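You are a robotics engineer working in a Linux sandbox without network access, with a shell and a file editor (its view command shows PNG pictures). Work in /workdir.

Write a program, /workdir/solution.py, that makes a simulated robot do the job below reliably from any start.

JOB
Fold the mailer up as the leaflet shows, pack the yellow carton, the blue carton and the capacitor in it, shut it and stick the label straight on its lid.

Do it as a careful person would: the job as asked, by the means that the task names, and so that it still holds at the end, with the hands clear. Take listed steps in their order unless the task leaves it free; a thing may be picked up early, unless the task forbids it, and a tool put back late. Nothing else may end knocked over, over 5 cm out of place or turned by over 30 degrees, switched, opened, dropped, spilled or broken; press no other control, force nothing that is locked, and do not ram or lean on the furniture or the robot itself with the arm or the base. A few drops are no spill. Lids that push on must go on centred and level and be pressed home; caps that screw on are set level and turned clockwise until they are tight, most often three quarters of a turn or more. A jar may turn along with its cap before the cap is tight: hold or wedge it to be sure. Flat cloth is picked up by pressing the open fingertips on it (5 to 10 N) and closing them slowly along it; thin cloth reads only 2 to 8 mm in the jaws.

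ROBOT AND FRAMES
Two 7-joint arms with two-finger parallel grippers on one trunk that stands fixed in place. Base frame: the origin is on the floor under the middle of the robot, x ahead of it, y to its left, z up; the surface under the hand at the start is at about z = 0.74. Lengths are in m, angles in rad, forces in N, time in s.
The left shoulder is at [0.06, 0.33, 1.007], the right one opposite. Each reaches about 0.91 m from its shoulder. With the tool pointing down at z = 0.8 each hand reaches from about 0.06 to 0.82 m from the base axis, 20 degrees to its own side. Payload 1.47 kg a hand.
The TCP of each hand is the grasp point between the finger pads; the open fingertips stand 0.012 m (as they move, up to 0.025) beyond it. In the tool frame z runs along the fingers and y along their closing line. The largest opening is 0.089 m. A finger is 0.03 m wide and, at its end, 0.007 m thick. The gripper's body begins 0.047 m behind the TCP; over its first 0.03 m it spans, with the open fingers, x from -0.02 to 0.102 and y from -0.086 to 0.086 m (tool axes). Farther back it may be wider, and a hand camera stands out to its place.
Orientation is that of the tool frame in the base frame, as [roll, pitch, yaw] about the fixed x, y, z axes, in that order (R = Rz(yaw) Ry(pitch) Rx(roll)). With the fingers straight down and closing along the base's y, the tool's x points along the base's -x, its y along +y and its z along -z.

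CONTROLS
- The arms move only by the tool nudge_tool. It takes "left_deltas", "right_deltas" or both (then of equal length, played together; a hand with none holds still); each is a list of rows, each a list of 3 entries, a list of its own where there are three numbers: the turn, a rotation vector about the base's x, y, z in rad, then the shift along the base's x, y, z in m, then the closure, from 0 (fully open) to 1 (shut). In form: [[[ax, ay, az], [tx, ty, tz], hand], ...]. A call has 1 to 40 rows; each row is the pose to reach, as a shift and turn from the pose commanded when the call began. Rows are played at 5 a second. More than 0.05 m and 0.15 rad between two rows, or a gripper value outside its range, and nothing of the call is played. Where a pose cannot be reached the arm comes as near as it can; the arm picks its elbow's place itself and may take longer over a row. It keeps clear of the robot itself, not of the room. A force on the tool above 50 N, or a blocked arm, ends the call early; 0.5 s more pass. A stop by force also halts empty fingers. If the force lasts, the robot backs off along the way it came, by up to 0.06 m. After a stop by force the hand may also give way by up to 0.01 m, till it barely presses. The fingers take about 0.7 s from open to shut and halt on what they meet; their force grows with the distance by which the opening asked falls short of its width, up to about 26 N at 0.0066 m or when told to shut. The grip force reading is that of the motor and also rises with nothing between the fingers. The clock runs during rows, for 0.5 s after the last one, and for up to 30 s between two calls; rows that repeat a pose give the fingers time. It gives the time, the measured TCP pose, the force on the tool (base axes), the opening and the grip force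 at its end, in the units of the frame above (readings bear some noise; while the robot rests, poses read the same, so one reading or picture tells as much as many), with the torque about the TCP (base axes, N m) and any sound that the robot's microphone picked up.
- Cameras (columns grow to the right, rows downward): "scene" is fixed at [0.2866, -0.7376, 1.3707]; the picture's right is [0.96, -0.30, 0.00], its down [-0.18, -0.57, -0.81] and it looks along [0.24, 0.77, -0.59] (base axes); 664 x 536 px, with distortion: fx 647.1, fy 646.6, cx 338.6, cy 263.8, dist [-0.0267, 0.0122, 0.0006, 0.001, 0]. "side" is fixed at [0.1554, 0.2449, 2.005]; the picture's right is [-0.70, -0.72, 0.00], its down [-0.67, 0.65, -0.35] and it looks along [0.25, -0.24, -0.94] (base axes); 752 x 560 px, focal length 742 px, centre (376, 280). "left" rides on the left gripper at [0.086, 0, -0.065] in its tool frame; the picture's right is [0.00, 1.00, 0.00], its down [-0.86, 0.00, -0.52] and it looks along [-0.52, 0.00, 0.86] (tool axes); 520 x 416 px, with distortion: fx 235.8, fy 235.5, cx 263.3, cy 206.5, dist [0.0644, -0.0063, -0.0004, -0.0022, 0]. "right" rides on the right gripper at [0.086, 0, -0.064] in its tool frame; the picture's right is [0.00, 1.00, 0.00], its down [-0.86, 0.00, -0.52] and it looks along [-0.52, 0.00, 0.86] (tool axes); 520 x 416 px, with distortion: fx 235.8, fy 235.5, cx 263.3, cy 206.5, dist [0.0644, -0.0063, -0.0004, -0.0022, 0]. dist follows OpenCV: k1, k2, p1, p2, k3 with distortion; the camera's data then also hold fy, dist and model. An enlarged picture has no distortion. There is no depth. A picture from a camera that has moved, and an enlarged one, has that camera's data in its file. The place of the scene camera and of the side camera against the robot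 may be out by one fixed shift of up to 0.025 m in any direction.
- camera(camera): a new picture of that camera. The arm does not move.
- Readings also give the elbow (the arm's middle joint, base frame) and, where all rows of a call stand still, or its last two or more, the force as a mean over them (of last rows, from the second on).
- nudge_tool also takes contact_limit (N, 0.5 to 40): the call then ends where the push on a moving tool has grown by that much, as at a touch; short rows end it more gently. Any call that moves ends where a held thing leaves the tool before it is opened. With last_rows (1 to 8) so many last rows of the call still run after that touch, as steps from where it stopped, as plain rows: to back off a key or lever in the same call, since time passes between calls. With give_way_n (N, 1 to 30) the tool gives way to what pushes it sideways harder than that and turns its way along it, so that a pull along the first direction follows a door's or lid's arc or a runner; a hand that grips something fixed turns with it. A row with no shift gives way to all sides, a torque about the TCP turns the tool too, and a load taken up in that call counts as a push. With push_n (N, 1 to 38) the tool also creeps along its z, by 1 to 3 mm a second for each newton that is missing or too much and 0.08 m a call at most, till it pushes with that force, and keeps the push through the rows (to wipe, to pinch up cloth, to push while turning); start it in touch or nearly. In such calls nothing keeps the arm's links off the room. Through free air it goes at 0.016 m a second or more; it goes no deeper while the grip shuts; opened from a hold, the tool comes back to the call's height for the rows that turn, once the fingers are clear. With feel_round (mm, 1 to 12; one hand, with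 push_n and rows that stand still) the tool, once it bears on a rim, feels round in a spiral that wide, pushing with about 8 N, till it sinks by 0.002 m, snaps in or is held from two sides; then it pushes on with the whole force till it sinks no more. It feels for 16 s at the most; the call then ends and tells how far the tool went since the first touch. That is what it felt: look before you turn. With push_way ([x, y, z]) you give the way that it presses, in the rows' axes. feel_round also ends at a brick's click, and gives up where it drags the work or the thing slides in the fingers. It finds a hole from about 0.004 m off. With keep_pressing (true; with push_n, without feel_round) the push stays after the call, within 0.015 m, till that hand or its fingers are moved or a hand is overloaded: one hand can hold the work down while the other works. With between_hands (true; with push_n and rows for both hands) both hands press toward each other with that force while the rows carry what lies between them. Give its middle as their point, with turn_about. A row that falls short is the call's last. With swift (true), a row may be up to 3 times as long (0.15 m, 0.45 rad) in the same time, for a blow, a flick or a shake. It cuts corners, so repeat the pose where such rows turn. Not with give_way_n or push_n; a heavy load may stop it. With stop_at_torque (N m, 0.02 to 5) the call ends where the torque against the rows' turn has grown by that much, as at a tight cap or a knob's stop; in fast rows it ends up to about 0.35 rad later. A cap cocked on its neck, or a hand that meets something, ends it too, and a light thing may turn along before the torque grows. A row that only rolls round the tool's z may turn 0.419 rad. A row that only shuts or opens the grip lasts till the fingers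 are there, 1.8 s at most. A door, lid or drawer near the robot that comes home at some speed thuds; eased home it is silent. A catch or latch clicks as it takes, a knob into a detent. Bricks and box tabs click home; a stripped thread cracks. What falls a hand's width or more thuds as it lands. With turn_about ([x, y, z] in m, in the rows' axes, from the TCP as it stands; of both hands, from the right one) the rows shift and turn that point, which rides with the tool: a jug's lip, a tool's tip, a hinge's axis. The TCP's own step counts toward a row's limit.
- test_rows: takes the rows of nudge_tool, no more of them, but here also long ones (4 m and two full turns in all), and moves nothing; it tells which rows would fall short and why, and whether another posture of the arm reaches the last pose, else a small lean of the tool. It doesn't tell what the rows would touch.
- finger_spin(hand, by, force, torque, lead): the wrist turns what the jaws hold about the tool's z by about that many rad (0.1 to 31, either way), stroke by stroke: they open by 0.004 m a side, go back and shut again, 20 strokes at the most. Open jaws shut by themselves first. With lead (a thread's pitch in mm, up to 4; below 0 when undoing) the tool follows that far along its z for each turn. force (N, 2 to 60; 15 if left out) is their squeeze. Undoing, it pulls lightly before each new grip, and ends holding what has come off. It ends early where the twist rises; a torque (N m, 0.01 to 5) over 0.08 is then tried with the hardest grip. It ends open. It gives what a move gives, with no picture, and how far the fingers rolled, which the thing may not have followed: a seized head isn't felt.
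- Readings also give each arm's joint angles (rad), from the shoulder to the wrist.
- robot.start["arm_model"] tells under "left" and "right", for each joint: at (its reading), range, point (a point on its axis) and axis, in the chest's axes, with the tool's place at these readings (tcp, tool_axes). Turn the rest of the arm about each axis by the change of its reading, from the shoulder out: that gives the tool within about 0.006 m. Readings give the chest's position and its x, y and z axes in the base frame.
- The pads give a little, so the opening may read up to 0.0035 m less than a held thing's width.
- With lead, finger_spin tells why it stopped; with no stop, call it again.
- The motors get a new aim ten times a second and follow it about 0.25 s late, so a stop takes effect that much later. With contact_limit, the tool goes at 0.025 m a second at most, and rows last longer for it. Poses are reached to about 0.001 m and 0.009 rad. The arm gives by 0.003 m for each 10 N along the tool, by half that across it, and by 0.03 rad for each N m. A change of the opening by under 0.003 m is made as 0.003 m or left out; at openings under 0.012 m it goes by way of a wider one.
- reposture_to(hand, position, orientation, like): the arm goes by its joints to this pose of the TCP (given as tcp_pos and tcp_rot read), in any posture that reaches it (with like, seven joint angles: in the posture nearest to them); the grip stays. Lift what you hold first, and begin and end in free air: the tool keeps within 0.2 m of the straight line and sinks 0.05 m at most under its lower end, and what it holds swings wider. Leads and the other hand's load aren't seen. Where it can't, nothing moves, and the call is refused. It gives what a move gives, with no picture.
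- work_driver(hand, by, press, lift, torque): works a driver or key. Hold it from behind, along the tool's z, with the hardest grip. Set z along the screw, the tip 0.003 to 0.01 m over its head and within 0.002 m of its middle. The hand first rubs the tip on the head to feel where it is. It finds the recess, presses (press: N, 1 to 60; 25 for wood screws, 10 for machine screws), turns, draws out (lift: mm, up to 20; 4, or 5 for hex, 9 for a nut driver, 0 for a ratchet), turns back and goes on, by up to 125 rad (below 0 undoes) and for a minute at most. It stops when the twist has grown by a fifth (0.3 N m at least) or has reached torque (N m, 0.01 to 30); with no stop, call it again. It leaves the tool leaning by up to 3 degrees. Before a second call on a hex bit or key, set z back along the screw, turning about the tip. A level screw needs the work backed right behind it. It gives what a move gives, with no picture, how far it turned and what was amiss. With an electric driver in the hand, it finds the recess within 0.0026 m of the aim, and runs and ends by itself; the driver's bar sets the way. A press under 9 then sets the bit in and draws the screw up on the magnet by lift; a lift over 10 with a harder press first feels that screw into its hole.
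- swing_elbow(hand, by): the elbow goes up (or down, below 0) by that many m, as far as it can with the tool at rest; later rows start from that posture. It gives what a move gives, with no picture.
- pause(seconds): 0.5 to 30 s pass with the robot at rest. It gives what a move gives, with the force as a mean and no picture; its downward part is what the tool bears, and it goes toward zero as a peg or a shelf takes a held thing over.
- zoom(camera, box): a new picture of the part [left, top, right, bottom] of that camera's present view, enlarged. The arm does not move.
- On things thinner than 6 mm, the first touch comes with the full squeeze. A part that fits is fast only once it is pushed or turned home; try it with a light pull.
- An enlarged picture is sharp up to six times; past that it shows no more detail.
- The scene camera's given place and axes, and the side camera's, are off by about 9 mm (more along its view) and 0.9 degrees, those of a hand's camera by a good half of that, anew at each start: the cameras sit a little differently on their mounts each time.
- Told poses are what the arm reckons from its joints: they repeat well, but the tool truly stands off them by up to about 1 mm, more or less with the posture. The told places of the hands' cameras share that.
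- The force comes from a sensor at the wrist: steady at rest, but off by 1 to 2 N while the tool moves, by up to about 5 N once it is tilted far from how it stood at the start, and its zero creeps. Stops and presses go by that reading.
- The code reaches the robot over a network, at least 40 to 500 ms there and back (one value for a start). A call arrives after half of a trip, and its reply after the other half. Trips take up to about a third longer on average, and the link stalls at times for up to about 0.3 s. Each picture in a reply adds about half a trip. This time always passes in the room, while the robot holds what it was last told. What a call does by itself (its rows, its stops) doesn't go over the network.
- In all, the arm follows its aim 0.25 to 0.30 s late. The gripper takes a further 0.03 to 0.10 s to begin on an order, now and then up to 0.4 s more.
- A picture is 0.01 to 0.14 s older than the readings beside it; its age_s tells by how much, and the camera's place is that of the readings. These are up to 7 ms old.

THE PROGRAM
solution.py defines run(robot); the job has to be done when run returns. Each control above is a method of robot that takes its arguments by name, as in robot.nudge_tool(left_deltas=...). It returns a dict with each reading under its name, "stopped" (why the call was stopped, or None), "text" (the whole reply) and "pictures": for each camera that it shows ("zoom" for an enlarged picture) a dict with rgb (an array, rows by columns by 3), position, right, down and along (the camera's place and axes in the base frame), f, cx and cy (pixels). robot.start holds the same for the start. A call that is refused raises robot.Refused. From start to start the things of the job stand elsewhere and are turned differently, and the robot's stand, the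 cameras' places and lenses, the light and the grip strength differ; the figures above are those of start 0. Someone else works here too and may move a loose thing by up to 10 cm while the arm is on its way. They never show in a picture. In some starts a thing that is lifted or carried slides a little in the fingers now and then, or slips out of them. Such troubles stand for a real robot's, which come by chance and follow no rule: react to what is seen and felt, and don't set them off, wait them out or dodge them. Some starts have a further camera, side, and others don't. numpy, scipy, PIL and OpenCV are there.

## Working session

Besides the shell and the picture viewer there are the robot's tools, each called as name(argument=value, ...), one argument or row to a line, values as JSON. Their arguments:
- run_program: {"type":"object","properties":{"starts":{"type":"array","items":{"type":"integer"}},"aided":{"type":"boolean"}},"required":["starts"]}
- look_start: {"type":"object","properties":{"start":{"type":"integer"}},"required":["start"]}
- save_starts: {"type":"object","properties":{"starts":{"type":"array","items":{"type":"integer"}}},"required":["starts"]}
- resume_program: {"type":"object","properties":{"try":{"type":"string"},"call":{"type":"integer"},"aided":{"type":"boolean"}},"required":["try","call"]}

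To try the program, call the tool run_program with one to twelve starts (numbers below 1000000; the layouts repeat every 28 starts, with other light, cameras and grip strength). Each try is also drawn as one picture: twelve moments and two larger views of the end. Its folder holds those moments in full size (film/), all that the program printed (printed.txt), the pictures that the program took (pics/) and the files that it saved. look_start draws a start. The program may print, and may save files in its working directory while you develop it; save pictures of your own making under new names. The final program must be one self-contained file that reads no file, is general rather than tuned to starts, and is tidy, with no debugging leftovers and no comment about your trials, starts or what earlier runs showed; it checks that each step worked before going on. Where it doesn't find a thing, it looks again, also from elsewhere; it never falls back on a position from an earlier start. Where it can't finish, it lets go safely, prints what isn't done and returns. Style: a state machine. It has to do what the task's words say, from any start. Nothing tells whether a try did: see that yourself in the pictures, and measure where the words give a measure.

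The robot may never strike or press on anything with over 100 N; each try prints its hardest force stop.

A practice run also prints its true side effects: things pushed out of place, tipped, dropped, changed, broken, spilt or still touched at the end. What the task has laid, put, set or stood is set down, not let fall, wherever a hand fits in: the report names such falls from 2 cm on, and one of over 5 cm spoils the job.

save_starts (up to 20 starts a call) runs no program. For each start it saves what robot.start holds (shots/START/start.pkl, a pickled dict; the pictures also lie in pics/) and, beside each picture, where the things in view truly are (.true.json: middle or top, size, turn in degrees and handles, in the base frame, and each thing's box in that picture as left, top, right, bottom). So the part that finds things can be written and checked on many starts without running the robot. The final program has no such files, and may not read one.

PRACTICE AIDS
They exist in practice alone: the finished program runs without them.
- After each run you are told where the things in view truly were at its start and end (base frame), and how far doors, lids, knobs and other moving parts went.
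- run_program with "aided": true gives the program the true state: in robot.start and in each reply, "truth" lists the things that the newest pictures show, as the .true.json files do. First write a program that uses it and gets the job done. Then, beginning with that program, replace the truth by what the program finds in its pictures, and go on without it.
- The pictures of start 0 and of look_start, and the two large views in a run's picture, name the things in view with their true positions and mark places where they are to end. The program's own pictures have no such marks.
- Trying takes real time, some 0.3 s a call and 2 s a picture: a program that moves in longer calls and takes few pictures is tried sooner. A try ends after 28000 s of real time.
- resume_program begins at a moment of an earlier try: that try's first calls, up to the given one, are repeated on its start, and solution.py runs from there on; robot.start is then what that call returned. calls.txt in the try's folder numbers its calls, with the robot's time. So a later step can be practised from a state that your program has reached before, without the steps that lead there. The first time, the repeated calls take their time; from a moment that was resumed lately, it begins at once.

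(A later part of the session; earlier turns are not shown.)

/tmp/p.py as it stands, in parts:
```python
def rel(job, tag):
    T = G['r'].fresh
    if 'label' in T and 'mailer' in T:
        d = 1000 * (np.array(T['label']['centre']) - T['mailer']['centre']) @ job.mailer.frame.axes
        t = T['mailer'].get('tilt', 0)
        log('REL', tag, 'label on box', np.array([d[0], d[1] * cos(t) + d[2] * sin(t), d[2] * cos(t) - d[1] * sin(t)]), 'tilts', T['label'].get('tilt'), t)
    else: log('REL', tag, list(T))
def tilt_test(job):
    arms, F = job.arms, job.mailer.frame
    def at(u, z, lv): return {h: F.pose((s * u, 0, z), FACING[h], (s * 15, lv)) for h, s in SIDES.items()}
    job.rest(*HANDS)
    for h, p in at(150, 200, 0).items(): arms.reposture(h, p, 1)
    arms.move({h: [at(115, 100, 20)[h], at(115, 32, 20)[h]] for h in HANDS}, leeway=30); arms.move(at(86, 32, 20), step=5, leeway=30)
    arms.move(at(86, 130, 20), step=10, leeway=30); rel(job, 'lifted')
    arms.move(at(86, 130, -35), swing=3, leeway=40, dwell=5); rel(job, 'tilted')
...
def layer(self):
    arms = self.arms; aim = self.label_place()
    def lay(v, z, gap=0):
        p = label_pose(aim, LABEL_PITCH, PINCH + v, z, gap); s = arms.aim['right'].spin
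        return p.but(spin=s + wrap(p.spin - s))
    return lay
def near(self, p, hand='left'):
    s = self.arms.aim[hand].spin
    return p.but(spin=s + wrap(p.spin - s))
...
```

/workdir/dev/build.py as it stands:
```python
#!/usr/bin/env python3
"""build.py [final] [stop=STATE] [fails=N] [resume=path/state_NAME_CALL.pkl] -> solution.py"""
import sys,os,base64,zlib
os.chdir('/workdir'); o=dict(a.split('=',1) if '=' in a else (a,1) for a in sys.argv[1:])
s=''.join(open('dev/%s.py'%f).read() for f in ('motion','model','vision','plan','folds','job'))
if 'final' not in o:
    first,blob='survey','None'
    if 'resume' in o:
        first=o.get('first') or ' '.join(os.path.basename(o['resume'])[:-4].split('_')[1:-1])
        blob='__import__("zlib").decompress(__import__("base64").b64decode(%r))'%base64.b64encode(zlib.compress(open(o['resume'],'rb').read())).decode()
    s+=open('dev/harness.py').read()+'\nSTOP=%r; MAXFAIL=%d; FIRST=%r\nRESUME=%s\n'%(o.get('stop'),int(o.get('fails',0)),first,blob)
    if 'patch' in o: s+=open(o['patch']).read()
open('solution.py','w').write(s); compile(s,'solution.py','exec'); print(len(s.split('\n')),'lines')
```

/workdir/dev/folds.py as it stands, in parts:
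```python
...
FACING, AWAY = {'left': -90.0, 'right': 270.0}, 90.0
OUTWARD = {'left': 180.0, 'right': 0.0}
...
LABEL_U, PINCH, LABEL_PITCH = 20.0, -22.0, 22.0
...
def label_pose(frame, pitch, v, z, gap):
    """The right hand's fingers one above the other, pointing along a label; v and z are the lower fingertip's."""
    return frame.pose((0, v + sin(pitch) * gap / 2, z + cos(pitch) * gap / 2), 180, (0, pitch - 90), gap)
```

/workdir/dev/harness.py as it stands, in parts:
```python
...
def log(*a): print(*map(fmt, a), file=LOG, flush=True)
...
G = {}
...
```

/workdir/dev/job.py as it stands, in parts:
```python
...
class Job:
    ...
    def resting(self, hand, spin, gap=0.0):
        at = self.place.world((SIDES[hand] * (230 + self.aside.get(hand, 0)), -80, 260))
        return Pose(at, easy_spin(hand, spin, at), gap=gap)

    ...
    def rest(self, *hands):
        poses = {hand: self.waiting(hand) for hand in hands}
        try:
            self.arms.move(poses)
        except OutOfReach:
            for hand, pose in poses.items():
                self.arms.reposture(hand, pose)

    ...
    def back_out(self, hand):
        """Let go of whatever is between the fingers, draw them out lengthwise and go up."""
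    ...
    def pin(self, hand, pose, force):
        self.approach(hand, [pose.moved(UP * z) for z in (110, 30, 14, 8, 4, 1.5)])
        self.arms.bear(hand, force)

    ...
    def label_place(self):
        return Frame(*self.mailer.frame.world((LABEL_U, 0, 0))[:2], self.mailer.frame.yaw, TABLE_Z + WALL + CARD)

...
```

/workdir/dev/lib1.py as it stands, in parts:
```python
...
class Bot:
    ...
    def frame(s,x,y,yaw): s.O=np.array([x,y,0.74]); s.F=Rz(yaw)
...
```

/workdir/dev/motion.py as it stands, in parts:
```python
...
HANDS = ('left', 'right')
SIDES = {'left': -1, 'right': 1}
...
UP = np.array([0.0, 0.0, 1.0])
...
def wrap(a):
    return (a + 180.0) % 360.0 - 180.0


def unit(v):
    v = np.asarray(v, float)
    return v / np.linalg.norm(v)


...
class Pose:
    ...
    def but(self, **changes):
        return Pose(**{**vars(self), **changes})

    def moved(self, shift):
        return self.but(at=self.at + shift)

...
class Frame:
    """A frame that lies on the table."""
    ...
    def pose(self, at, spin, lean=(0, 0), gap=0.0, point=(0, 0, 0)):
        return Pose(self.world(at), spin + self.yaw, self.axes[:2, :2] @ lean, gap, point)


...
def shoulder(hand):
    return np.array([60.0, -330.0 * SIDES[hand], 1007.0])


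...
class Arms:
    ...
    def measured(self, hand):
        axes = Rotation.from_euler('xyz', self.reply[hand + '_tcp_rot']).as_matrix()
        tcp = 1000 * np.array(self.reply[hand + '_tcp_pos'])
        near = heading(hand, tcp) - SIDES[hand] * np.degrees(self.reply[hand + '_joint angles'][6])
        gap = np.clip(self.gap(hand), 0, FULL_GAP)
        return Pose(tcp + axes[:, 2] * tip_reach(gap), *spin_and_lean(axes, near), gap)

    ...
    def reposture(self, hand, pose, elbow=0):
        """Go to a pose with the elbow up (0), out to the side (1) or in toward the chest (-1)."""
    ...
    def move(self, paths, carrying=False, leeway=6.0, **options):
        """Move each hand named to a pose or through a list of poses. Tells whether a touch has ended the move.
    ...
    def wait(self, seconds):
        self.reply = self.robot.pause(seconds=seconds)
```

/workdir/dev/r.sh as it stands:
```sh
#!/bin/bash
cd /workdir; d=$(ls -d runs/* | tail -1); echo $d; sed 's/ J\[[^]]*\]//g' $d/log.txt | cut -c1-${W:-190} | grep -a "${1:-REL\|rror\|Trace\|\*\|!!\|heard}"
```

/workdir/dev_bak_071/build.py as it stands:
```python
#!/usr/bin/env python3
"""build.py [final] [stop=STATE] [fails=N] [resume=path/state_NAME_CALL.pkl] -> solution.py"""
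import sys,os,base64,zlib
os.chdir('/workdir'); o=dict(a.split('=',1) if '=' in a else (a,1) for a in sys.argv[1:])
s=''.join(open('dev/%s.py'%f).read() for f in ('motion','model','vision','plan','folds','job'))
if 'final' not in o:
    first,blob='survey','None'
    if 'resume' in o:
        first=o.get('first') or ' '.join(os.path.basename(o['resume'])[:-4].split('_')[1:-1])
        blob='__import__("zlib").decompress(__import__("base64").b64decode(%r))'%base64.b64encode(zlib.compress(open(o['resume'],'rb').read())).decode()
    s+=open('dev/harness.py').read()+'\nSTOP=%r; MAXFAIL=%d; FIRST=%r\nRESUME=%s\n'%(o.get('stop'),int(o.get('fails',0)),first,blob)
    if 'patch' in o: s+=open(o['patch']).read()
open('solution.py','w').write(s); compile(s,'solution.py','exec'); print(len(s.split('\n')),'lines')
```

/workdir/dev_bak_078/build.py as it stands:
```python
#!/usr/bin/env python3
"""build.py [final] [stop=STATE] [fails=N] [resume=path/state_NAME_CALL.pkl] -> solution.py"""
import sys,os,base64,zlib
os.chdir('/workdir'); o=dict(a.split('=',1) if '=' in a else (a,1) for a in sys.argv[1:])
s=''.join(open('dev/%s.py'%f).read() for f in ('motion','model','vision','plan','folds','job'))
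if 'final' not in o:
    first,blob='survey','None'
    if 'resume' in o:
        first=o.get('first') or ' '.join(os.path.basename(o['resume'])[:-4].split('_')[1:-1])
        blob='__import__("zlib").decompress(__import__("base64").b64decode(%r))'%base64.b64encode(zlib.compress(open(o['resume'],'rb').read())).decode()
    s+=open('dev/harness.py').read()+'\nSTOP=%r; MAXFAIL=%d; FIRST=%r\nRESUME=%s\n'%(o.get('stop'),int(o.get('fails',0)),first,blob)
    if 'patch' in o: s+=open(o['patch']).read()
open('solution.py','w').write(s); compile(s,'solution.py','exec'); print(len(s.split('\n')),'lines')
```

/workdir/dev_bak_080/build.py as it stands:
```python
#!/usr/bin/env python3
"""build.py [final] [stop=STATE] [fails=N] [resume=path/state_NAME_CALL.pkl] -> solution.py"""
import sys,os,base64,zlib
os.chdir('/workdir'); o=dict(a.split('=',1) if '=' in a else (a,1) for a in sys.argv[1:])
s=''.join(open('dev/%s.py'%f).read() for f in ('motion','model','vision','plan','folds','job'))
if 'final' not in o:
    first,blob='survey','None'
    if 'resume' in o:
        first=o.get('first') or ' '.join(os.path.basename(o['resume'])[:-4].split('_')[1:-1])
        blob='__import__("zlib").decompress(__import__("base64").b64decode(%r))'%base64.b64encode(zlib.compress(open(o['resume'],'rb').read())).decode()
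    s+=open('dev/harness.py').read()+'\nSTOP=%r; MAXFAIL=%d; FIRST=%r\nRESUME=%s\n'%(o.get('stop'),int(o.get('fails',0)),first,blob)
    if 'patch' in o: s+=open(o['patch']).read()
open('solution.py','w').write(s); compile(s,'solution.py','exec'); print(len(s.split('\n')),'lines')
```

```bash
cd /workdir && W=130 dev/r.sh 'REL\|force\|rror\|body\|heard\|\*'
```

```text
runs/104_start179
REL left off label on box [21,-0.5,62] tilts 12 0
  . 9 t1157 body r [19.7,-22.1,74] [-0.8,1.9,1.3] g0.4 | 
REL pull label on box [20,-1.4,65] tilts 16 0
  . 10 t1158 body r [19.7,-22.2,77.4] [-0.8,2,1.3] g0.4 | 
REL pull label on box [20,-1.4,68] tilts 20 0
  . 11 t1160 body r [20.2,-22,84.1] [-0.7,2,1.2] g0.4 | 
REL pull label on box [20,-1.4,73] tilts 27 0
  . 12 t1161 body r [20.3,-21.9,91.9] [-0.7,1.9,1.2] g0.4 | 
REL pull label on box [20.9,-2.5,80] tilts 35 0
  . 13 t1164 body r [20.3,-22.1,106.3] [-0.5,1.9,1.2] g0.4 | 
REL pull label on box [20.7,-4.5,92] tilts 47 0
  . 14 t1166 body r [20,-22.1,122] [-0.7,1.9,1.2] g0.4 | 
REL pull label on box [19.7,-4.4,108] tilts 47 0
  . 15 t1168 body r [20.3,-22.1,71.1] [-1,1.8,1.5] g0.4 | 
REL laid again label on box [20,-0.4,63] tilts 13 0
REL pinned label on box [20,-0.4,62] tilts 14 0
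  . 19 t1177 body l [19.6,18.7,61.7] [1.2,-2,6.9] g0.0 r [19.4,-22.4,75.3] [-1.1,2.6,0.9] g10.1 | 
REL opened label on box [20.9,-1.5,61] tilts 10 0
  . 20 t1180 body l [19.6,18.7,61.6] [1.2,-1.2,7.2] g0.0 r [20.2,-50.4,76.2] [-0.8,2.2,1.2] g10.1 | 
REL withdrawn label on box [20.9,-1.5,59] tilts 3 0
  . 21 t1182 body l [19.6,18.7,61.6] [1.2,-1.1,7.3] g0.0 r [20.7,-122.3,211.9] [-0.9,2,1.3] g0.0 | 
REL left alone label on box [20.9,-1.5,59] tilts 3 0
REL lifted label on box [21,0.5,58] tilts 3 1
REL tilted label on box [21.7,-1.9,58.7] tilts 56 54
```

```bash
cd /workdir; cat dev/patch_truth.py > /tmp/p.py; cat >> /tmp/p.py <<'E'
def body(self):
    arms = self.arms; aim = self.label_place()
    def lay(v, z, gap=0, pitch=36): return near(self, label_pose(aim, pitch, PINCH + v, z, gap), 'right')
    arms.move({'right': [lay(0, 30, 0, 22), lay(0, 30)]}, step=6); rel(self, 'up')
    for z in (9, 6, 4, 3):
        arms.move({'right': lay(0, z)}, step=4, dwell=2); rel(self, 'laid')
    self.pin('left', self.label_place().pose((0, 14, 1), OUTWARD['left'], (0, 15)), 10); rel(self, 'pinned')
    arms.wait(2)
    self.back_out('left'); rel(self, 'left off')
    for v, z in ((0, 5), (0, 7), (0, 9), (0, 12), (0, 16), (0, 22), (0, 30), (0, 45)):
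        arms.move({'right': lay(v, z)}, step=2, dwell=2); rel(self, 'pull')
E
python3 dev/build.py patch=/tmp/p.py
```

```text
2289 lines
```

resume_program(
  try="runs/088_start179",
  call=475,
  aided=true,
)

```text
start 179: the program ran to its end; ended at 1180 s after 25 calls; force stops 0; side effects: sp label is still touched; picture: runs/105_start179/film.png
truly, at the start (base frame, m): mailer middle [0.597, 0.13, 0.741], turned 152.0 degrees; yellow carton middle [0.561, 0.48, 0.749], turned 149.0 degrees; mailer inside top [0.595, 0.127, 0.743], turned 152.0 degrees; blue carton middle [0.691, 0.353, 0.748], turned 123.0 degrees; capacitor middle [0.52, 0.334, 0.749], turned 99.0 degrees; label middle [0.509, -0.194, 0.816], turned -112.0 degrees; mailer right lid wing middle [0.437, 0.034, 0.741], turned to 0.0 degrees (shut 90.0, open 0.0); mailer tuck flap middle [0.486, -0.078, 0.741], turned to -0.0 degrees (shut 90.0, open 0.0); mailer right front ear middle [0.542, 0.25, 0.741], turned to -0.0 degrees (shut 90.0, open 0.0); mailer lid middle [0.521, -0.011, 0.741], turned to -0.0 degrees (shut 90.0, open 0.0); mailer right back ear middle [0.467, 0.109, 0.741], turned to 0.0 degrees (shut 90.0, open 0.0); mailer right inner wall middle [0.438, 0.215, 0.741], turned to -0.0 degrees (shut 90.0, open 0.0); mailer right wall top middle [0.466, 0.2, 0.741], turned to -0.0 degrees (shut 90.0, open 0.0); mailer back wall middle [0.559, 0.058, 0.741], turned to -0.0 degrees (shut 90.0, open 0.0); folded blue t-shirt middle [0.67, 0.733, 0.769], turned -89.0 degrees; folded blue t-shirt middle [0.666, 0.723, 0.749], turned -91.0 degrees
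truly, at the end (base frame, m): mailer middle [0.525, 0.226, 0.741], turned -86.0 degrees; label middle [0.519, 0.206, 0.83], turned -87.0 degrees; mailer lid middle [0.525, 0.226, 0.798], turned to 91.3 degrees (shut 90.0, open 0.0); mailer front wall middle [0.473, 0.223, 0.771], turned to 89.3 degrees (shut 90.0, open 0.0); mailer tuck flap middle [0.476, 0.223, 0.77], turned to 88.2 degrees (shut 90.0, open 0.0); mailer right wall top middle [0.53, 0.143, 0.8], turned to 91.9 degrees (shut 90.0, open 0.0); mailer right lid wing middle [0.531, 0.153, 0.777], turned to 94.6 degrees (shut 90.0, open 0.0); mailer right inner wall middle [0.53, 0.147, 0.772], turned to 87.4 degrees (shut 90.0, open 0.0); mailer right outer wall middle [0.53, 0.14, 0.771], turned to 89.5 degrees (shut 90.0, open 0.0); mailer left wall top middle [0.52, 0.308, 0.8], turned to 91.3 degrees (shut 90.0, open 0.0); mailer back wall middle [0.576, 0.229, 0.771], turned to 91.1 degrees (shut 90.0, open 0.0); mailer left lid wing middle [0.521, 0.299, 0.777], turned to 93.9 degrees (shut 90.0, open 0.0); mailer left front ear middle [0.49, 0.307, 0.77], turned to 89.4 degrees (shut 90.0, open 0.0); mailer left inner wall middle [0.52, 0.305, 0.772], turned to 88.0 degrees (shut 90.0, open 0.0); mailer left outer wall middle [0.519, 0.312, 0.771], turned to 89.5 degrees (shut 90.0, open 0.0); label feeder middle [0.554, -0.212, 0.777], turned -112.0 degrees
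truly, parts that move: mailer right lid wing turns from 90 (shut) to 0 (open) degrees: 0 at the start, 0 to 94.6 on the way, 94.6 at the end; mailer tuck flap turns from 90 (shut) to 0 (open) degrees: -0 at the start, -0 to 88.4 on the way, 88.2 at the end; mailer right front ear turns from 90 (shut) to 0 (open) degrees: -0 at the start, -0 to -0 on the way, -0 at the end; mailer lid turns from 90 (shut) to 0 (open) degrees: -0 at the start, -0 to 91.5 on the way, 91.3 at the end; mailer right back ear turns from 90 (shut) to 0 (open) degrees: 0 at the start, 0 to 0 on the way, 0 at the end; mailer right inner wall turns from 90 (shut) to 0 (open) degrees: -0 at the start, -0 to 87.4 on the way, 87.4 at the end; mailer right wall top turns from 90 (shut) to 0 (open) degrees: -0 at the start, -0 to 92 on the way, 91.9 at the end; mailer back wall turns from 90 (shut) to 0 (open) degrees: -0 at the start, -0 to 91.2 on the way, 91.1 at the end
```

```bash
cd /workdir && W=150 dev/r.sh 'REL\|force\|rror\|body\|heard\|\*\|bear'
```

```text
runs/105_start179
  . 5 t1142 body r [19.5,-22.7,92.4] [-0.3,1.9,0.7] g0.4 | lid=91 F=89 tuck=88 Rtop=92 Rw=95 Rin=87 Rout=90 Ltop=91 B=91 Lw=94 Lfe=89 Lin=88 Lout=90 
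REL up label on box [19.7,-4.4,77] tilts 37 0
  . 6 t1144 body r [19.9,-22.4,70.9] [-0.2,1.8,0.8] g0.4 | 
REL laid label on box [19.9,-2.4,61] tilts 7 0
  . 7 t1145 body r [20,-22.4,68.1] [-0,1.8,0.9] g0.4 | 
REL laid label on box [20.9,-2.5,60] tilts 0 0
  . 8 t1146 body r [19.9,-22.4,66.7] [0.3,1.4,2.6] g0.4 | 
REL laid label on box [20.9,-2.5,59] tilts 3 0
  . 9 t1148 body r [19.9,-22.5,66.5] [1,1,4.9] g0.4 | 
REL laid label on box [20.9,-2.5,59] tilts 3 0
  . 12 t1157 bear l [19.5,13.9,62.4] [1.4,-0.4,9.8] g0.0 | 
REL pinned label on box [19.9,-2.4,59] tilts 3 0
REL left off label on box [19.9,-2.4,59] tilts 3 0
  . 18 t1168 body r [19.6,-22.3,66.6] [-0.5,2.2,2] g0.4 | 
REL pull label on box [19.9,-2.4,59] tilts 3 0
  . 19 t1170 body r [19.6,-22.1,68.8] [-0.3,1.6,0.6] g0.4 | 
REL pull label on box [19.9,-2.4,60] tilts 2 0
  . 20 t1171 body r [19.4,-22.4,70.7] [-0.4,1.7,0.7] g0.4 | 
REL pull label on box [19.9,-2.4,61] tilts 7 0
  . 21 t1172 body r [19.6,-22.1,73.8] [-0.3,1.6,0.7] g0.4 | 
REL pull label on box [19.9,-2.4,62] tilts 15 0
  . 22 t1174 body r [19.7,-22.4,77.8] [-0.5,1.6,0.5] g0.4 | 
REL pull label on box [19.9,-2.4,65] tilts 21 0
  . 23 t1176 body r [19.7,-22.2,83.8] [-0.3,1.7,0.6] g0.4 | 
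REL pull label on box [19.8,-3.4,70] tilts 27 0
  . 24 t1178 body r [19.6,-22.2,91.7] [-0.4,1.6,0.6] g0.4 | 
REL pull label on box [19.7,-4.4,77] tilts 36 0
  . 25 t1180 body r [19.3,-22.6,106.6] [-0.4,1.8,0.5] g0.4 | 
REL pull label on box [19.5,-7.4,89] tilts 56 0
```

```bash
cd /workdir; cat dev/patch_truth.py > /tmp/p.py; cat >> /tmp/p.py <<'E'
def body(self):
    arms = self.arms; aim = self.label_place(); lay = layer(self)
    arms.aim['right'] = arms.measured('right').but(gap=10); arms.bearing['left'] = unit((shoulder('left') - arms.aim['left'].at) * [1, 1, 0]) * 2.1, 7
    arms.move({'right': lay(-5, 9, 10)}, step=3); rel(self, 'withdrawn -5')
    self.back_out('left'); rel(self, 'left off')
    for v, z in ((-5, 13), (-5, 17), (-8, 17), (-11, 17), (-14, 17), (-17, 17), (-25, 20)):
        arms.move({'right': lay(v, z, 10)}, step=3); rel(self, 'withdrawn %d' % v)
    arms.move({'right': [lay(-34, 24, 10), lay(-100, 150, 10)]}, step=20, leeway=40); rel(self, 'left alone')
    arms.move({'right': lay(-100, 150)}, leeway=40)
    arms.reposture('right', self.resting('right', aim.yaw + OUTWARD['right']))
    tilt_test(self)
E
python3 dev/build.py patch=/tmp/p.py
```

```text
2289 lines
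```

resume_program(
  try="runs/088_start179",
  call=480,
  aided=true,
)

```text
start 179: the program ran to its end; ended at 1200 s after 26 calls; force stops 0; side effects: sp box right side is still touched; sp box left side is still touched; picture: runs/106_start179/film.png
truly, at the start (base frame, m): mailer middle [0.597, 0.13, 0.741], turned 152.0 degrees; yellow carton middle [0.561, 0.48, 0.749], turned 149.0 degrees; mailer inside top [0.595, 0.127, 0.743], turned 152.0 degrees; blue carton middle [0.691, 0.353, 0.748], turned 123.0 degrees; capacitor middle [0.52, 0.334, 0.749], turned 99.0 degrees; label middle [0.509, -0.194, 0.816], turned -112.0 degrees; mailer right lid wing middle [0.437, 0.034, 0.741], turned to 0.0 degrees (shut 90.0, open 0.0); mailer tuck flap middle [0.486, -0.078, 0.741], turned to -0.0 degrees (shut 90.0, open 0.0); mailer right front ear middle [0.542, 0.25, 0.741], turned to -0.0 degrees (shut 90.0, open 0.0); mailer lid middle [0.521, -0.011, 0.741], turned to -0.0 degrees (shut 90.0, open 0.0); mailer right back ear middle [0.467, 0.109, 0.741], turned to 0.0 degrees (shut 90.0, open 0.0); mailer right inner wall middle [0.438, 0.215, 0.741], turned to -0.0 degrees (shut 90.0, open 0.0); mailer right wall top middle [0.466, 0.2, 0.741], turned to -0.0 degrees (shut 90.0, open 0.0); mailer back wall middle [0.559, 0.058, 0.741], turned to -0.0 degrees (shut 90.0, open 0.0); folded blue t-shirt middle [0.67, 0.733, 0.769], turned -89.0 degrees; folded blue t-shirt middle [0.666, 0.723, 0.749], turned -91.0 degrees
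truly, at the end (base frame, m): mailer inside top [0.554, 0.227, 0.854], turned -85.0 degrees; blue carton middle [0.533, 0.178, 0.832], turned 2.0 degrees; label middle [0.498, 0.201, 0.87], turned -85.0 degrees; mailer right wall top middle [0.513, 0.141, 0.882], turned to 91.9 degrees (shut 90.0, open 0.0); mailer left wall top middle [0.499, 0.304, 0.887], turned to 91.3 degrees (shut 90.0, open 0.0); mailer left outer wall middle [0.522, 0.31, 0.87], turned to 90.5 degrees (shut 90.0, open 0.0); mailer right outer wall middle [0.537, 0.14, 0.865], turned to 90.5 degrees (shut 90.0, open 0.0); mailer left inner wall middle [0.522, 0.303, 0.87], turned to 88.0 degrees (shut 90.0, open 0.0); mailer right inner wall middle [0.536, 0.147, 0.865], turned to 87.4 degrees (shut 90.0, open 0.0); mailer left lid wing middle [0.519, 0.297, 0.874], turned to 93.9 degrees (shut 90.0, open 0.0); mailer right lid wing middle [0.531, 0.152, 0.869], turned to 94.6 degrees (shut 90.0, open 0.0); mailer right front ear middle [0.52, 0.143, 0.84], turned to 91.2 degrees (shut 90.0, open 0.0); mailer lid middle [0.508, 0.222, 0.884], turned to 91.2 degrees (shut 90.0, open 0.0); mailer back wall middle [0.559, 0.226, 0.908], turned to 91.1 degrees (shut 90.0, open 0.0); mailer tuck flap middle [0.501, 0.224, 0.827], turned to 88.3 degrees (shut 90.0, open 0.0); mailer front wall middle [0.499, 0.223, 0.825], turned to 89.3 degrees (shut 90.0, open 0.0)
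truly, parts that move: mailer right lid wing turns from 90 (shut) to 0 (open) degrees: 0 at the start, 0 to 94.6 on the way, 94.6 at the end; mailer tuck flap turns from 90 (shut) to 0 (open) degrees: -0 at the start, -0 to 88.3 on the way, 88.3 at the end; mailer right front ear turns from 90 (shut) to 0 (open) degrees: -0 at the start, -0 to 91.2 on the way, 91.2 at the end; mailer lid turns from 90 (shut) to 0 (open) degrees: -0 at the start, -0 to 91.5 on the way, 91.2 at the end; mailer right back ear turns from 90 (shut) to 0 (open) degrees: 0 at the start, 0 to 0 on the way, 0 at the end; mailer right inner wall turns from 90 (shut) to 0 (open) degrees: -0 at the start, -0 to 87.4 on the way, 87.4 at the end; mailer right wall top turns from 90 (shut) to 0 (open) degrees: -0 at the start, -0 to 92 on the way, 91.9 at the end; mailer back wall turns from 90 (shut) to 0 (open) degrees: -0 at the start, -0 to 91.2 on the way, 91.1 at the end
```

```bash
cd /workdir && W=150 dev/r.sh 'REL\|force\|rror\|body\|heard\|\*\|bear'
```

```text
runs/106_start179
  . 5 t1151 body l [20.5,18.3,61.6] [1.2,-1.3,7.2] g0.0 r [20.3,-25.1,76.2] [-0.9,1.7,1.2] g10.1 | lid=92 F=89 tuck=88 B=91 Rtop=92 Rw=95 Rin=87 Rout=
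REL withdrawn -5 label on box [21,-0.5,61] tilts 10 0
REL left off label on box [21.1,0.5,61] tilts 9 0
  . 10 t1159 body r [20.3,-25,79.7] [-1,2.1,1.2] g10.1 | 
REL withdrawn -5 label on box [21.1,0.5,62] tilts 13 0
  . 11 t1160 body r [20.2,-24.8,84.1] [-0.6,1.7,0.9] g10.1 | 
REL withdrawn -5 label on box [21.1,0.5,64] tilts 17 0
  . 12 t1162 body r [19.7,-27.9,83.6] [-0.7,2,1.2] g10.1 | 
REL withdrawn -8 label on box [21.1,0.5,59] tilts 2 0
  . 13 t1163 body r [20.2,-31.1,83.6] [-0.6,1.9,1.2] g10.1 | 
REL withdrawn -11 label on box [21.1,0.5,59] tilts 2 0
  . 14 t1164 body r [20,-33.6,83.7] [-0.7,2,1.4] g10.1 | 
REL withdrawn -14 label on box [21.1,0.5,59] tilts 2 0
  . 15 t1165 body r [20.2,-36.6,83.7] [-0.6,1.7,1.2] g10.1 | 
REL withdrawn -17 label on box [21.1,0.5,59] tilts 2 0
  . 16 t1167 body r [20.4,-44.8,86.9] [-0.7,2,1.2] g10.1 | 
REL withdrawn -25 label on box [21.1,0.5,59] tilts 2 0
  . 17 t1169 body r [19.8,-119.9,216.1] [-0.8,1.8,1] g10.1 | 
REL left alone label on box [21.1,0.5,59] tilts 2 0
  . 18 t1170 body r [20.4,-121.6,211.9] [-0.8,2,1.3] g0.0 | 
REL lifted label on box [21.2,2.5,58] tilts 3 1
REL tilted label on box [22.1,-17.1,57.6] tilts 56 54
```

```bash
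cd /workdir; sed -n 496,501p runs/106_start179/calls.txt; cat dev/patch_truth.py > /tmp/p.py; cat >> /tmp/p.py <<'E'
def body(self):
    arms = self.arms
    self.pin('left', self.label_place().pose((0, 20, 1), OUTWARD['left']), 7); rel(self, 'pinned'); arms.wait(2)
    self.back_out('left'); rel(self, 'left alone')
    tilt_test(self)
E
python3 dev/build.py patch=/tmp/p.py
```

```text
496 1166.6 s nudge_tool
497 1169.3 s nudge_tool
498 1170.4 s nudge_tool
499 1173.2 s reposture_to
500 1174.3 s nudge_tool
501 1180.4 s reposture_to
2283 lines
```

resume_program(
  try="runs/106_start179",
  call=499,
  aided=true,
)

```text
start 179: the program ran to its end; ended at 1218 s after 19 calls; force stops 0; side effects: sp box right side is still touched; sp box left side is still touched; picture: runs/107_start179/film.png
truly, at the start (base frame, m): mailer middle [0.597, 0.13, 0.741], turned 152.0 degrees; yellow carton middle [0.561, 0.48, 0.749], turned 149.0 degrees; mailer inside top [0.595, 0.127, 0.743], turned 152.0 degrees; blue carton middle [0.691, 0.353, 0.748], turned 123.0 degrees; capacitor middle [0.52, 0.334, 0.749], turned 99.0 degrees; label middle [0.509, -0.194, 0.816], turned -112.0 degrees; mailer right lid wing middle [0.437, 0.034, 0.741], turned to 0.0 degrees (shut 90.0, open 0.0); mailer tuck flap middle [0.486, -0.078, 0.741], turned to -0.0 degrees (shut 90.0, open 0.0); mailer right front ear middle [0.542, 0.25, 0.741], turned to -0.0 degrees (shut 90.0, open 0.0); mailer lid middle [0.521, -0.011, 0.741], turned to -0.0 degrees (shut 90.0, open 0.0); mailer right back ear middle [0.467, 0.109, 0.741], turned to 0.0 degrees (shut 90.0, open 0.0); mailer right inner wall middle [0.438, 0.215, 0.741], turned to -0.0 degrees (shut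 90.0, open 0.0); mailer right wall top middle [0.466, 0.2, 0.741], turned to -0.0 degrees (shut 90.0, open 0.0); mailer back wall middle [0.559, 0.058, 0.741], turned to -0.0 degrees (shut 90.0, open 0.0); folded blue t-shirt middle [0.67, 0.733, 0.769], turned -89.0 degrees; folded blue t-shirt middle [0.666, 0.723, 0.749], turned -91.0 degrees
truly, at the end (base frame, m): mailer inside top [0.555, 0.227, 0.854], turned -85.0 degrees; blue carton middle [0.533, 0.177, 0.832], turned 2.0 degrees; label middle [0.509, 0.202, 0.885], turned -85.0 degrees; mailer right wall top middle [0.513, 0.141, 0.882], turned to 91.9 degrees (shut 90.0, open 0.0); mailer left wall top middle [0.5, 0.303, 0.887], turned to 91.3 degrees (shut 90.0, open 0.0); mailer left outer wall middle [0.523, 0.31, 0.87], turned to 90.5 degrees (shut 90.0, open 0.0); mailer right outer wall middle [0.537, 0.139, 0.864], turned to 90.5 degrees (shut 90.0, open 0.0); mailer right inner wall middle [0.536, 0.146, 0.865], turned to 87.4 degrees (shut 90.0, open 0.0); mailer left inner wall middle [0.523, 0.303, 0.87], turned to 88.0 degrees (shut 90.0, open 0.0); mailer right lid wing middle [0.532, 0.151, 0.869], turned to 94.3 degrees (shut 90.0, open 0.0); mailer left lid wing middle [0.52, 0.297, 0.874], turned to 93.9 degrees (shut 90.0, open 0.0); mailer right front ear middle [0.52, 0.142, 0.84], turned to 91.2 degrees (shut 90.0, open 0.0); mailer lid middle [0.508, 0.222, 0.884], turned to 91.3 degrees (shut 90.0, open 0.0); mailer back wall middle [0.56, 0.226, 0.908], turned to 91.0 degrees (shut 90.0, open 0.0); mailer tuck flap middle [0.502, 0.224, 0.827], turned to 88.2 degrees (shut 90.0, open 0.0); mailer front wall middle [0.5, 0.223, 0.825], turned to 89.3 degrees (shut 90.0, open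 0.0)
truly, parts that move: mailer right lid wing turns from 90 (shut) to 0 (open) degrees: 0 at the start, 0 to 94.6 on the way, 94.3 at the end; mailer tuck flap turns from 90 (shut) to 0 (open) degrees: -0 at the start, -0 to 88.2 on the way, 88.2 at the end; mailer right front ear turns from 90 (shut) to 0 (open) degrees: -0 at the start, -0 to 91.2 on the way, 91.2 at the end; mailer lid turns from 90 (shut) to 0 (open) degrees: -0 at the start, -0 to 91.5 on the way, 91.3 at the end; mailer right back ear turns from 90 (shut) to 0 (open) degrees: 0 at the start, 0 to 0 on the way, 0 at the end; mailer right inner wall turns from 90 (shut) to 0 (open) degrees: -0 at the start, -0 to 87.4 on the way, 87.4 at the end; mailer right wall top turns from 90 (shut) to 0 (open) degrees: -0 at the start, -0 to 92 on the way, 91.9 at the end; mailer back wall turns from 90 (shut) to 0 (open) degrees: -0 at the start, -0 to 91.2 on the way, 91 at the end
```

```bash
cd /workdir && W=150 dev/r.sh 'REL\|force\|rror\|body\|heard\|\*\|bear'
```

```text
runs/107_start179
  . 7 t1181 bear l [18.9,18.8,61.6] [0.7,-2.2,6.3] g0.0 | 
REL pinned ['label', 'mailer lid', 'mailer back wall', 'mailer right wall top', 'mailer right lid wing', 'mailer right inner wall', 'mailer right oute
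REL left alone ['label', 'mailer right wall top', 'mailer left wall top', 'mailer right outer wall', 'mailer left outer wall', 'mailer right lid wing'
REL lifted ['mailer inside', 'label', 'mailer left wall top', 'mailer right wall top', 'mailer right outer wall', 'mailer left outer wall', 'mailer ri
REL tilted ['mailer inside', 'label', 'mailer right wall top', 'mailer left wall top', 'mailer left outer wall', 'mailer right outer wall', 'mailer ri
```

```bash
cd /workdir
cat >> dev/patch_truth.py <<'E'
def rel(job, tag):
    T = G['r'].fresh
    if 'label' in T and 'mailer lid' in T:
        d = 1000 * (np.array(T['label']['centre']) - T['mailer lid']['centre']) @ job.mailer.frame.axes
        log('REL', tag, 'label on lid', d, 'tilt', T['label'].get('tilt'), 'yaw', wrap(T['label']['yaw'] - job.mailer.frame.yaw))
    else: log('REL', tag, T.get('label'))
def set_down(job):
    arms, F = job.arms, job.mailer.frame
    def at(u, z, lv): return {h: F.pose((s * u, 0, z), FACING[h], (s * 15, lv)) for h, s in SIDES.items()}
    arms.move(at(86, 130, 20), swing=3, leeway=40); arms.move(at(86, 33, 20), step=10, leeway=40); arms.move(at(115, 33, 20), step=5, leeway=40)
    arms.move(at(150, 200, 0), leeway=40); job.rest(*HANDS); rel(job, 'set down')
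E
cat dev/patch_truth.py > /tmp/p.py; cat >> /tmp/p.py <<'E'
def body(self):
    arms = self.arms
    tilt_test(self); set_down(self)
    c = 1000 * np.array(G['r'].T['label']['centre']); F = Frame(c[0], c[1], self.mailer.frame.yaw, self.label_place().origin[2] - 1)
    self.pin('left', F.pose((0, 15, 1), OUTWARD['left']), 8); rel(self, 'pinned'); arms.wait(2)
    self.back_out('left'); rel(self, 'left alone')
    F = self.mailer.frame
    def at(u, z, lv): return {h: F.pose((s * u, 0, z), FACING[h], (s * 15, lv)) for h, s in SIDES.items()}
    for h, p in at(150, 200, 0).items(): arms.reposture(h, p, 1)
    arms.move({h: [at(115, 100, -25)[h], at(115, 32, -25)[h]] for h in HANDS}, leeway=30); arms.move(at(86, 32, -25), step=5, leeway=30)
    arms.move(at(86, 130, -25), step=10, leeway=30); rel(self, 'lifted')
    arms.move(at(86, 130, 25), swing=3, leeway=40, dwell=5); rel(self, 'tilted back')
E
python3 dev/build.py patch=/tmp/p.py
```

```text
2301 lines
```

resume_program(
  try="runs/088_start179",
  call=495,
  aided=true,
)

```text
start 179: the program ran to its end; ended at 1264 s after 33 calls; force stops 0; side effects: sp box right side is still touched; sp box left side is still touched; picture: runs/108_start179/film.png
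truly, at the start (base frame, m): mailer middle [0.597, 0.13, 0.741], turned 152.0 degrees; yellow carton middle [0.561, 0.48, 0.749], turned 149.0 degrees; mailer inside top [0.595, 0.127, 0.743], turned 152.0 degrees; blue carton middle [0.691, 0.353, 0.748], turned 123.0 degrees; capacitor middle [0.52, 0.334, 0.749], turned 99.0 degrees; label middle [0.509, -0.194, 0.816], turned -112.0 degrees; mailer right lid wing middle [0.437, 0.034, 0.741], turned to 0.0 degrees (shut 90.0, open 0.0); mailer tuck flap middle [0.486, -0.078, 0.741], turned to -0.0 degrees (shut 90.0, open 0.0); mailer right front ear middle [0.542, 0.25, 0.741], turned to -0.0 degrees (shut 90.0, open 0.0); mailer lid middle [0.521, -0.011, 0.741], turned to -0.0 degrees (shut 90.0, open 0.0); mailer right back ear middle [0.467, 0.109, 0.741], turned to 0.0 degrees (shut 90.0, open 0.0); mailer right inner wall middle [0.438, 0.215, 0.741], turned to -0.0 degrees (shut 90.0, open 0.0); mailer right wall top middle [0.466, 0.2, 0.741], turned to -0.0 degrees (shut 90.0, open 0.0); mailer back wall middle [0.559, 0.058, 0.741], turned to -0.0 degrees (shut 90.0, open 0.0); folded blue t-shirt middle [0.67, 0.733, 0.769], turned -89.0 degrees; folded blue t-shirt middle [0.666, 0.723, 0.749], turned -91.0 degrees
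truly, at the end (base frame, m): mailer middle [0.505, 0.224, 0.847], turned -86.0 degrees; mailer inside top [0.508, 0.224, 0.845], turned -86.0 degrees; label middle [0.59, 0.199, 0.74], turned -79.0 degrees; mailer right wall top middle [0.554, 0.145, 0.887], turned to 91.6 degrees (shut 90.0, open 0.0); mailer left wall top middle [0.542, 0.308, 0.887], turned to 90.9 degrees (shut 90.0, open 0.0); mailer right outer wall middle [0.533, 0.14, 0.867], turned to 90.5 degrees (shut 90.0, open 0.0); mailer left outer wall middle [0.52, 0.311, 0.867], turned to 90.5 degrees (shut 90.0, open 0.0); mailer right inner wall middle [0.532, 0.147, 0.867], turned to 87.7 degrees (shut 90.0, open 0.0); mailer left inner wall middle [0.521, 0.303, 0.867], turned to 88.3 degrees (shut 90.0, open 0.0); mailer left lid wing middle [0.526, 0.298, 0.87], turned to 93.9 degrees (shut 90.0, open 0.0); mailer right front ear middle [0.512, 0.142, 0.887], turned to 91.2 degrees (shut 90.0, open 0.0); mailer lid middle [0.547, 0.227, 0.885], turned to 91.4 degrees (shut 90.0, open 0.0); mailer tuck flap middle [0.493, 0.223, 0.902], turned to 88.2 degrees (shut 90.0, open 0.0); mailer front wall middle [0.491, 0.223, 0.904], turned to 89.3 degrees (shut 90.0, open 0.0); mailer back wall middle [0.561, 0.228, 0.829], turned to 91.1 degrees (shut 90.0, open 0.0); label feeder middle [0.554, -0.212, 0.777], turned -112.0 degrees
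truly, parts that move: mailer right lid wing turns from 90 (shut) to 0 (open) degrees: 0 at the start, 0 to 94.6 on the way, 94.5 at the end; mailer tuck flap turns from 90 (shut) to 0 (open) degrees: -0 at the start, -0 to 88.3 on the way, 88.2 at the end; mailer right front ear turns from 90 (shut) to 0 (open) degrees: -0 at the start, -0 to 91.2 on the way, 91.2 at the end; mailer lid turns from 90 (shut) to 0 (open) degrees: -0 at the start, -0 to 91.5 on the way, 91.4 at the end; mailer right back ear turns from 90 (shut) to 0 (open) degrees: 0 at the start, 0 to 0 on the way, 0 at the end; mailer right inner wall turns from 90 (shut) to 0 (open) degrees: -0 at the start, -0 to 87.7 on the way, 87.7 at the end; mailer right wall top turns from 90 (shut) to 0 (open) degrees: -0 at the start, -0 to 92 on the way, 91.6 at the end; mailer back wall turns from 90 (shut) to 0 (open) degrees: -0 at the start, -0 to 91.2 on the way, 91.1 at the end
```

```bash
cd /workdir && W=150 dev/r.sh 'REL\|force\|rror\|body\|heard\|\*\|bear'
```

```text
runs/108_start179
REL lifted label on lid [21.1,0.5,2] tilt 3 yaw 0.00
REL tilted label on lid [20.3,-10.4,-14] tilt 57 yaw 1.00
REL set down label on lid [20.8,-17.5,1] tilt 2 yaw -1.00
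  . 22 t1236 bear l [21,-4.3,60.6] [0.9,-1.7,7] g0.0 | 
REL pinned label on lid [20.8,-17.5,1] tilt 3 yaw -1.00
REL left alone label on lid [20.8,-17.5,1] tilt 3 yaw -1.00
  . 30 t1255 body l [-115,-0.1,31.6] [1.3,-0.6,1.3] g0.0 r [115.7,-0.3,30.9] [0.1,1.4,0.6] g0.0 | 
  . 31 t1257 body l [-96.9,1.7,31.5] [-14,-0.9,2.2] g0.0 r [98.9,4.2,30.6] [15.5,0.2,4.2] g0.0 | M [1.1,1.9,-0] 
  . 32 t1260 body l [-95.8,1.6,129.2] [-13.9,-1.3,0.7] g0.0 r [99.9,4.7,124.8] [15.3,1.7,-0.7] g0.0 | M [1.2,2.9,-0] 
REL lifted label on lid [21.8,-17.6,1] tilt 3 yaw 0.00
  * 33 t1264 body l [-97.3,1.4,128.1] [-16.8,-0.9,1.1] g0.0 r [98.2,2.5,125.5] [19.3,0.4,0.5] g0.0 | M [0.6,-20.1,-0] right hand : row 20 (row 20: the
REL tilted back label on lid [30.9,40.9,-145] tilt 0 yaw 7.00
```

```bash
cd /workdir
cat dev/patch_truth.py > /tmp/p.py; cat >> /tmp/p.py <<'E'
def body(self):
    arms = self.arms; aim = self.label_place(); lay = layer(self)
    arms.aim['right'] = arms.measured('right'); shift = unit((shoulder('left') - arms.aim['left'].at) * [1, 1, 0]) * 2.1
    arms.bearing['left'] = shift, 7
    arms.move({'right': [lay(-34, 24, 10), lay(-100, 150)]}, step=20, leeway=40)
    arms.bearing.clear()
    for k in range(8):
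        arms.move({'left': arms.aim['left'].moved(UP * 1.1 - (shift / 3 if k < 3 else 0))}, step=0.2, dwell=3); rel(self, 'up')
    self.back_out('left'); rel(self, 'left alone')
    arms.reposture('right', self.resting('right', aim.yaw + OUTWARD['right']))
    tilt_test(self)
E
python3 dev/build.py patch=/tmp/p.py
```

```text
2300 lines
```

resume_program(
  try="runs/088_start179",
  call=481,
  aided=true,
)

```text
start 179: the program ran to its end; ended at 1212 s after 24 calls; force stops 0; side effects: sp box right side is still touched; sp box left side is still touched; picture: runs/109_start179/film.png
truly, at the start (base frame, m): mailer middle [0.597, 0.13, 0.741], turned 152.0 degrees; yellow carton middle [0.561, 0.48, 0.749], turned 149.0 degrees; mailer inside top [0.595, 0.127, 0.743], turned 152.0 degrees; blue carton middle [0.691, 0.353, 0.748], turned 123.0 degrees; capacitor middle [0.52, 0.334, 0.749], turned 99.0 degrees; label middle [0.509, -0.194, 0.816], turned -112.0 degrees; mailer right lid wing middle [0.437, 0.034, 0.741], turned to 0.0 degrees (shut 90.0, open 0.0); mailer tuck flap middle [0.486, -0.078, 0.741], turned to -0.0 degrees (shut 90.0, open 0.0); mailer right front ear middle [0.542, 0.25, 0.741], turned to -0.0 degrees (shut 90.0, open 0.0); mailer lid middle [0.521, -0.011, 0.741], turned to -0.0 degrees (shut 90.0, open 0.0); mailer right back ear middle [0.467, 0.109, 0.741], turned to 0.0 degrees (shut 90.0, open 0.0); mailer right inner wall middle [0.438, 0.215, 0.741], turned to -0.0 degrees (shut 90.0, open 0.0); mailer right wall top middle [0.466, 0.2, 0.741], turned to -0.0 degrees (shut 90.0, open 0.0); mailer back wall middle [0.559, 0.058, 0.741], turned to -0.0 degrees (shut 90.0, open 0.0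); folded blue t-shirt middle [0.67, 0.733, 0.769], turned -89.0 degrees; folded blue t-shirt middle [0.666, 0.723, 0.749], turned -91.0 degrees
truly, at the end (base frame, m): mailer inside top [0.554, 0.227, 0.854], turned -86.0 degrees; blue carton middle [0.533, 0.178, 0.832], turned 2.0 degrees; label middle [0.498, 0.201, 0.87], turned -86.0 degrees; mailer right wall top middle [0.512, 0.141, 0.882], turned to 91.8 degrees (shut 90.0, open 0.0); mailer left wall top middle [0.499, 0.304, 0.887], turned to 91.3 degrees (shut 90.0, open 0.0); mailer right outer wall middle [0.536, 0.14, 0.864], turned to 90.5 degrees (shut 90.0, open 0.0); mailer left outer wall middle [0.523, 0.31, 0.87], turned to 90.5 degrees (shut 90.0, open 0.0); mailer right inner wall middle [0.535, 0.147, 0.865], turned to 87.5 degrees (shut 90.0, open 0.0); mailer left inner wall middle [0.523, 0.303, 0.87], turned to 88.0 degrees (shut 90.0, open 0.0); mailer right lid wing middle [0.531, 0.152, 0.869], turned to 94.6 degrees (shut 90.0, open 0.0); mailer left lid wing middle [0.52, 0.297, 0.874], turned to 93.9 degrees (shut 90.0, open 0.0); mailer right front ear middle [0.519, 0.143, 0.84], turned to 91.2 degrees (shut 90.0, open 0.0); mailer lid middle [0.508, 0.223, 0.883], turned to 91.3 degrees (shut 90.0, open 0.0); mailer back wall middle [0.559, 0.226, 0.908], turned to 91.1 degrees (shut 90.0, open 0.0); mailer tuck flap middle [0.501, 0.224, 0.827], turned to 88.2 degrees (shut 90.0, open 0.0); mailer front wall middle [0.499, 0.224, 0.825], turned to 89.3 degrees (shut 90.0, open 0.0)
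truly, parts that move: mailer right lid wing turns from 90 (shut) to 0 (open) degrees: 0 at the start, 0 to 94.6 on the way, 94.6 at the end; mailer tuck flap turns from 90 (shut) to 0 (open) degrees: -0 at the start, -0 to 88.2 on the way, 88.2 at the end; mailer right front ear turns from 90 (shut) to 0 (open) degrees: -0 at the start, -0 to 91.2 on the way, 91.2 at the end; mailer lid turns from 90 (shut) to 0 (open) degrees: -0 at the start, -0 to 91.5 on the way, 91.3 at the end; mailer right back ear turns from 90 (shut) to 0 (open) degrees: 0 at the start, 0 to 0 on the way, 0 at the end; mailer right inner wall turns from 90 (shut) to 0 (open) degrees: -0 at the start, -0 to 87.5 on the way, 87.5 at the end; mailer right wall top turns from 90 (shut) to 0 (open) degrees: -0 at the start, -0 to 92 on the way, 91.8 at the end; mailer back wall turns from 90 (shut) to 0 (open) degrees: -0 at the start, -0 to 91.2 on the way, 91.1 at the end
```

```bash
cd /workdir && W=110 dev/r.sh 'REL\|force\|rror\|body\|heard\|\*\|bear'
```

```text
runs/109_start179
  . 5 t1155 body l [20.5,18.4,61.6] [1.2,-1.2,7] g0.0 r [20.2,-122.1,212.1] [-0.5,1.9,1] g0.0 | lid=92 B=91 Rt
  . 6 t1158 body l [20.6,18.4,61.7] [1.1,-1.1,4.5] g0.0 | 
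REL up label on lid [20.9,-1.5,2] tilt 3 yaw -1.00
  . 7 t1161 body l [20.9,19.2,61.5] [1.3,-2.2,4.4] g0.0 | 
REL up label on lid [21,-0.5,2] tilt 3 yaw -1.00
  . 8 t1163 body l [21.2,20.2,61.7] [1.4,-0.9,1.7] g0.0 | 
REL up label on lid [20.9,-1.5,2] tilt 3 yaw -1.00
  . 9 t1166 body l [21.3,20.1,63.7] [1.6,-0.6,1.4] g0.0 | 
REL up label on lid [20.9,-1.5,2] tilt 3 yaw -1.00
  . 10 t1168 body l [21.1,20.2,64.9] [1.7,-0.6,1.7] g0.0 | 
REL up label on lid [20.9,-1.5,2] tilt 3 yaw -1.00
  . 11 t1171 body l [21.2,20.3,65.6] [1.8,-0.3,1.5] g0.0 | 
REL up label on lid [20.9,-1.5,2] tilt 3 yaw -1.00
  . 12 t1174 body l [21.3,20.2,66.7] [1.6,-0.2,1.4] g0.0 | 
REL up label on lid [20.9,-1.5,2] tilt 3 yaw -1.00
  . 13 t1176 body l [21.4,20.3,67.8] [1.7,-0.4,1.4] g0.0 | 
REL up label on lid [20.9,-1.5,2] tilt 3 yaw -1.00
REL left alone label on lid [20.9,-1.5,2] tilt 3 yaw -1.00
REL lifted label on lid [20,-1.4,1] tilt 3 yaw 0.00
REL tilted label on lid [21.2,-11.5,-13] tilt 56 yaw 0.00
```

```bash
cd /workdir
cat dev/patch_truth.py > /tmp/p.py; cat >> /tmp/p.py <<'E'
def body(self):
    arms = self.arms; aim = self.label_place()
    def lay(v, z, gap=0, pitch=30): return near(self, label_pose(aim, pitch, PINCH + v, z, gap), 'right')
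    arms.move({'right': [lay(0, 30, 0, 22), lay(0, 30)]}, step=6)
    arms.move({'right': lay(0, 5.5)}, step=4, dwell=2); rel(self, 'laid')
    self.pin('left', self.label_place().pose((0, 20, 1), OUTWARD['left']), 7); rel(self, 'pinned')
    arms.move({'right': lay(0, 5.5, 10)}, dwell=6); rel(self, 'opened')
    for v in (-2, -4, -6, -8, -10, -13, -30):
        arms.move({'right': lay(v, 5.5, 10)}, step=3); rel(self, 'withdrawn %d' % v)
    arms.move({'right': [lay(-34, 24, 10), lay(-100, 150)]}, step=20, leeway=40)
    self.back_out('left'); rel(self, 'left alone')
    arms.reposture('right', self.resting('right', aim.yaw + OUTWARD['right']))
    tilt_test(self)
E
python3 dev/build.py patch=/tmp/p.py
```

```text
2302 lines
```

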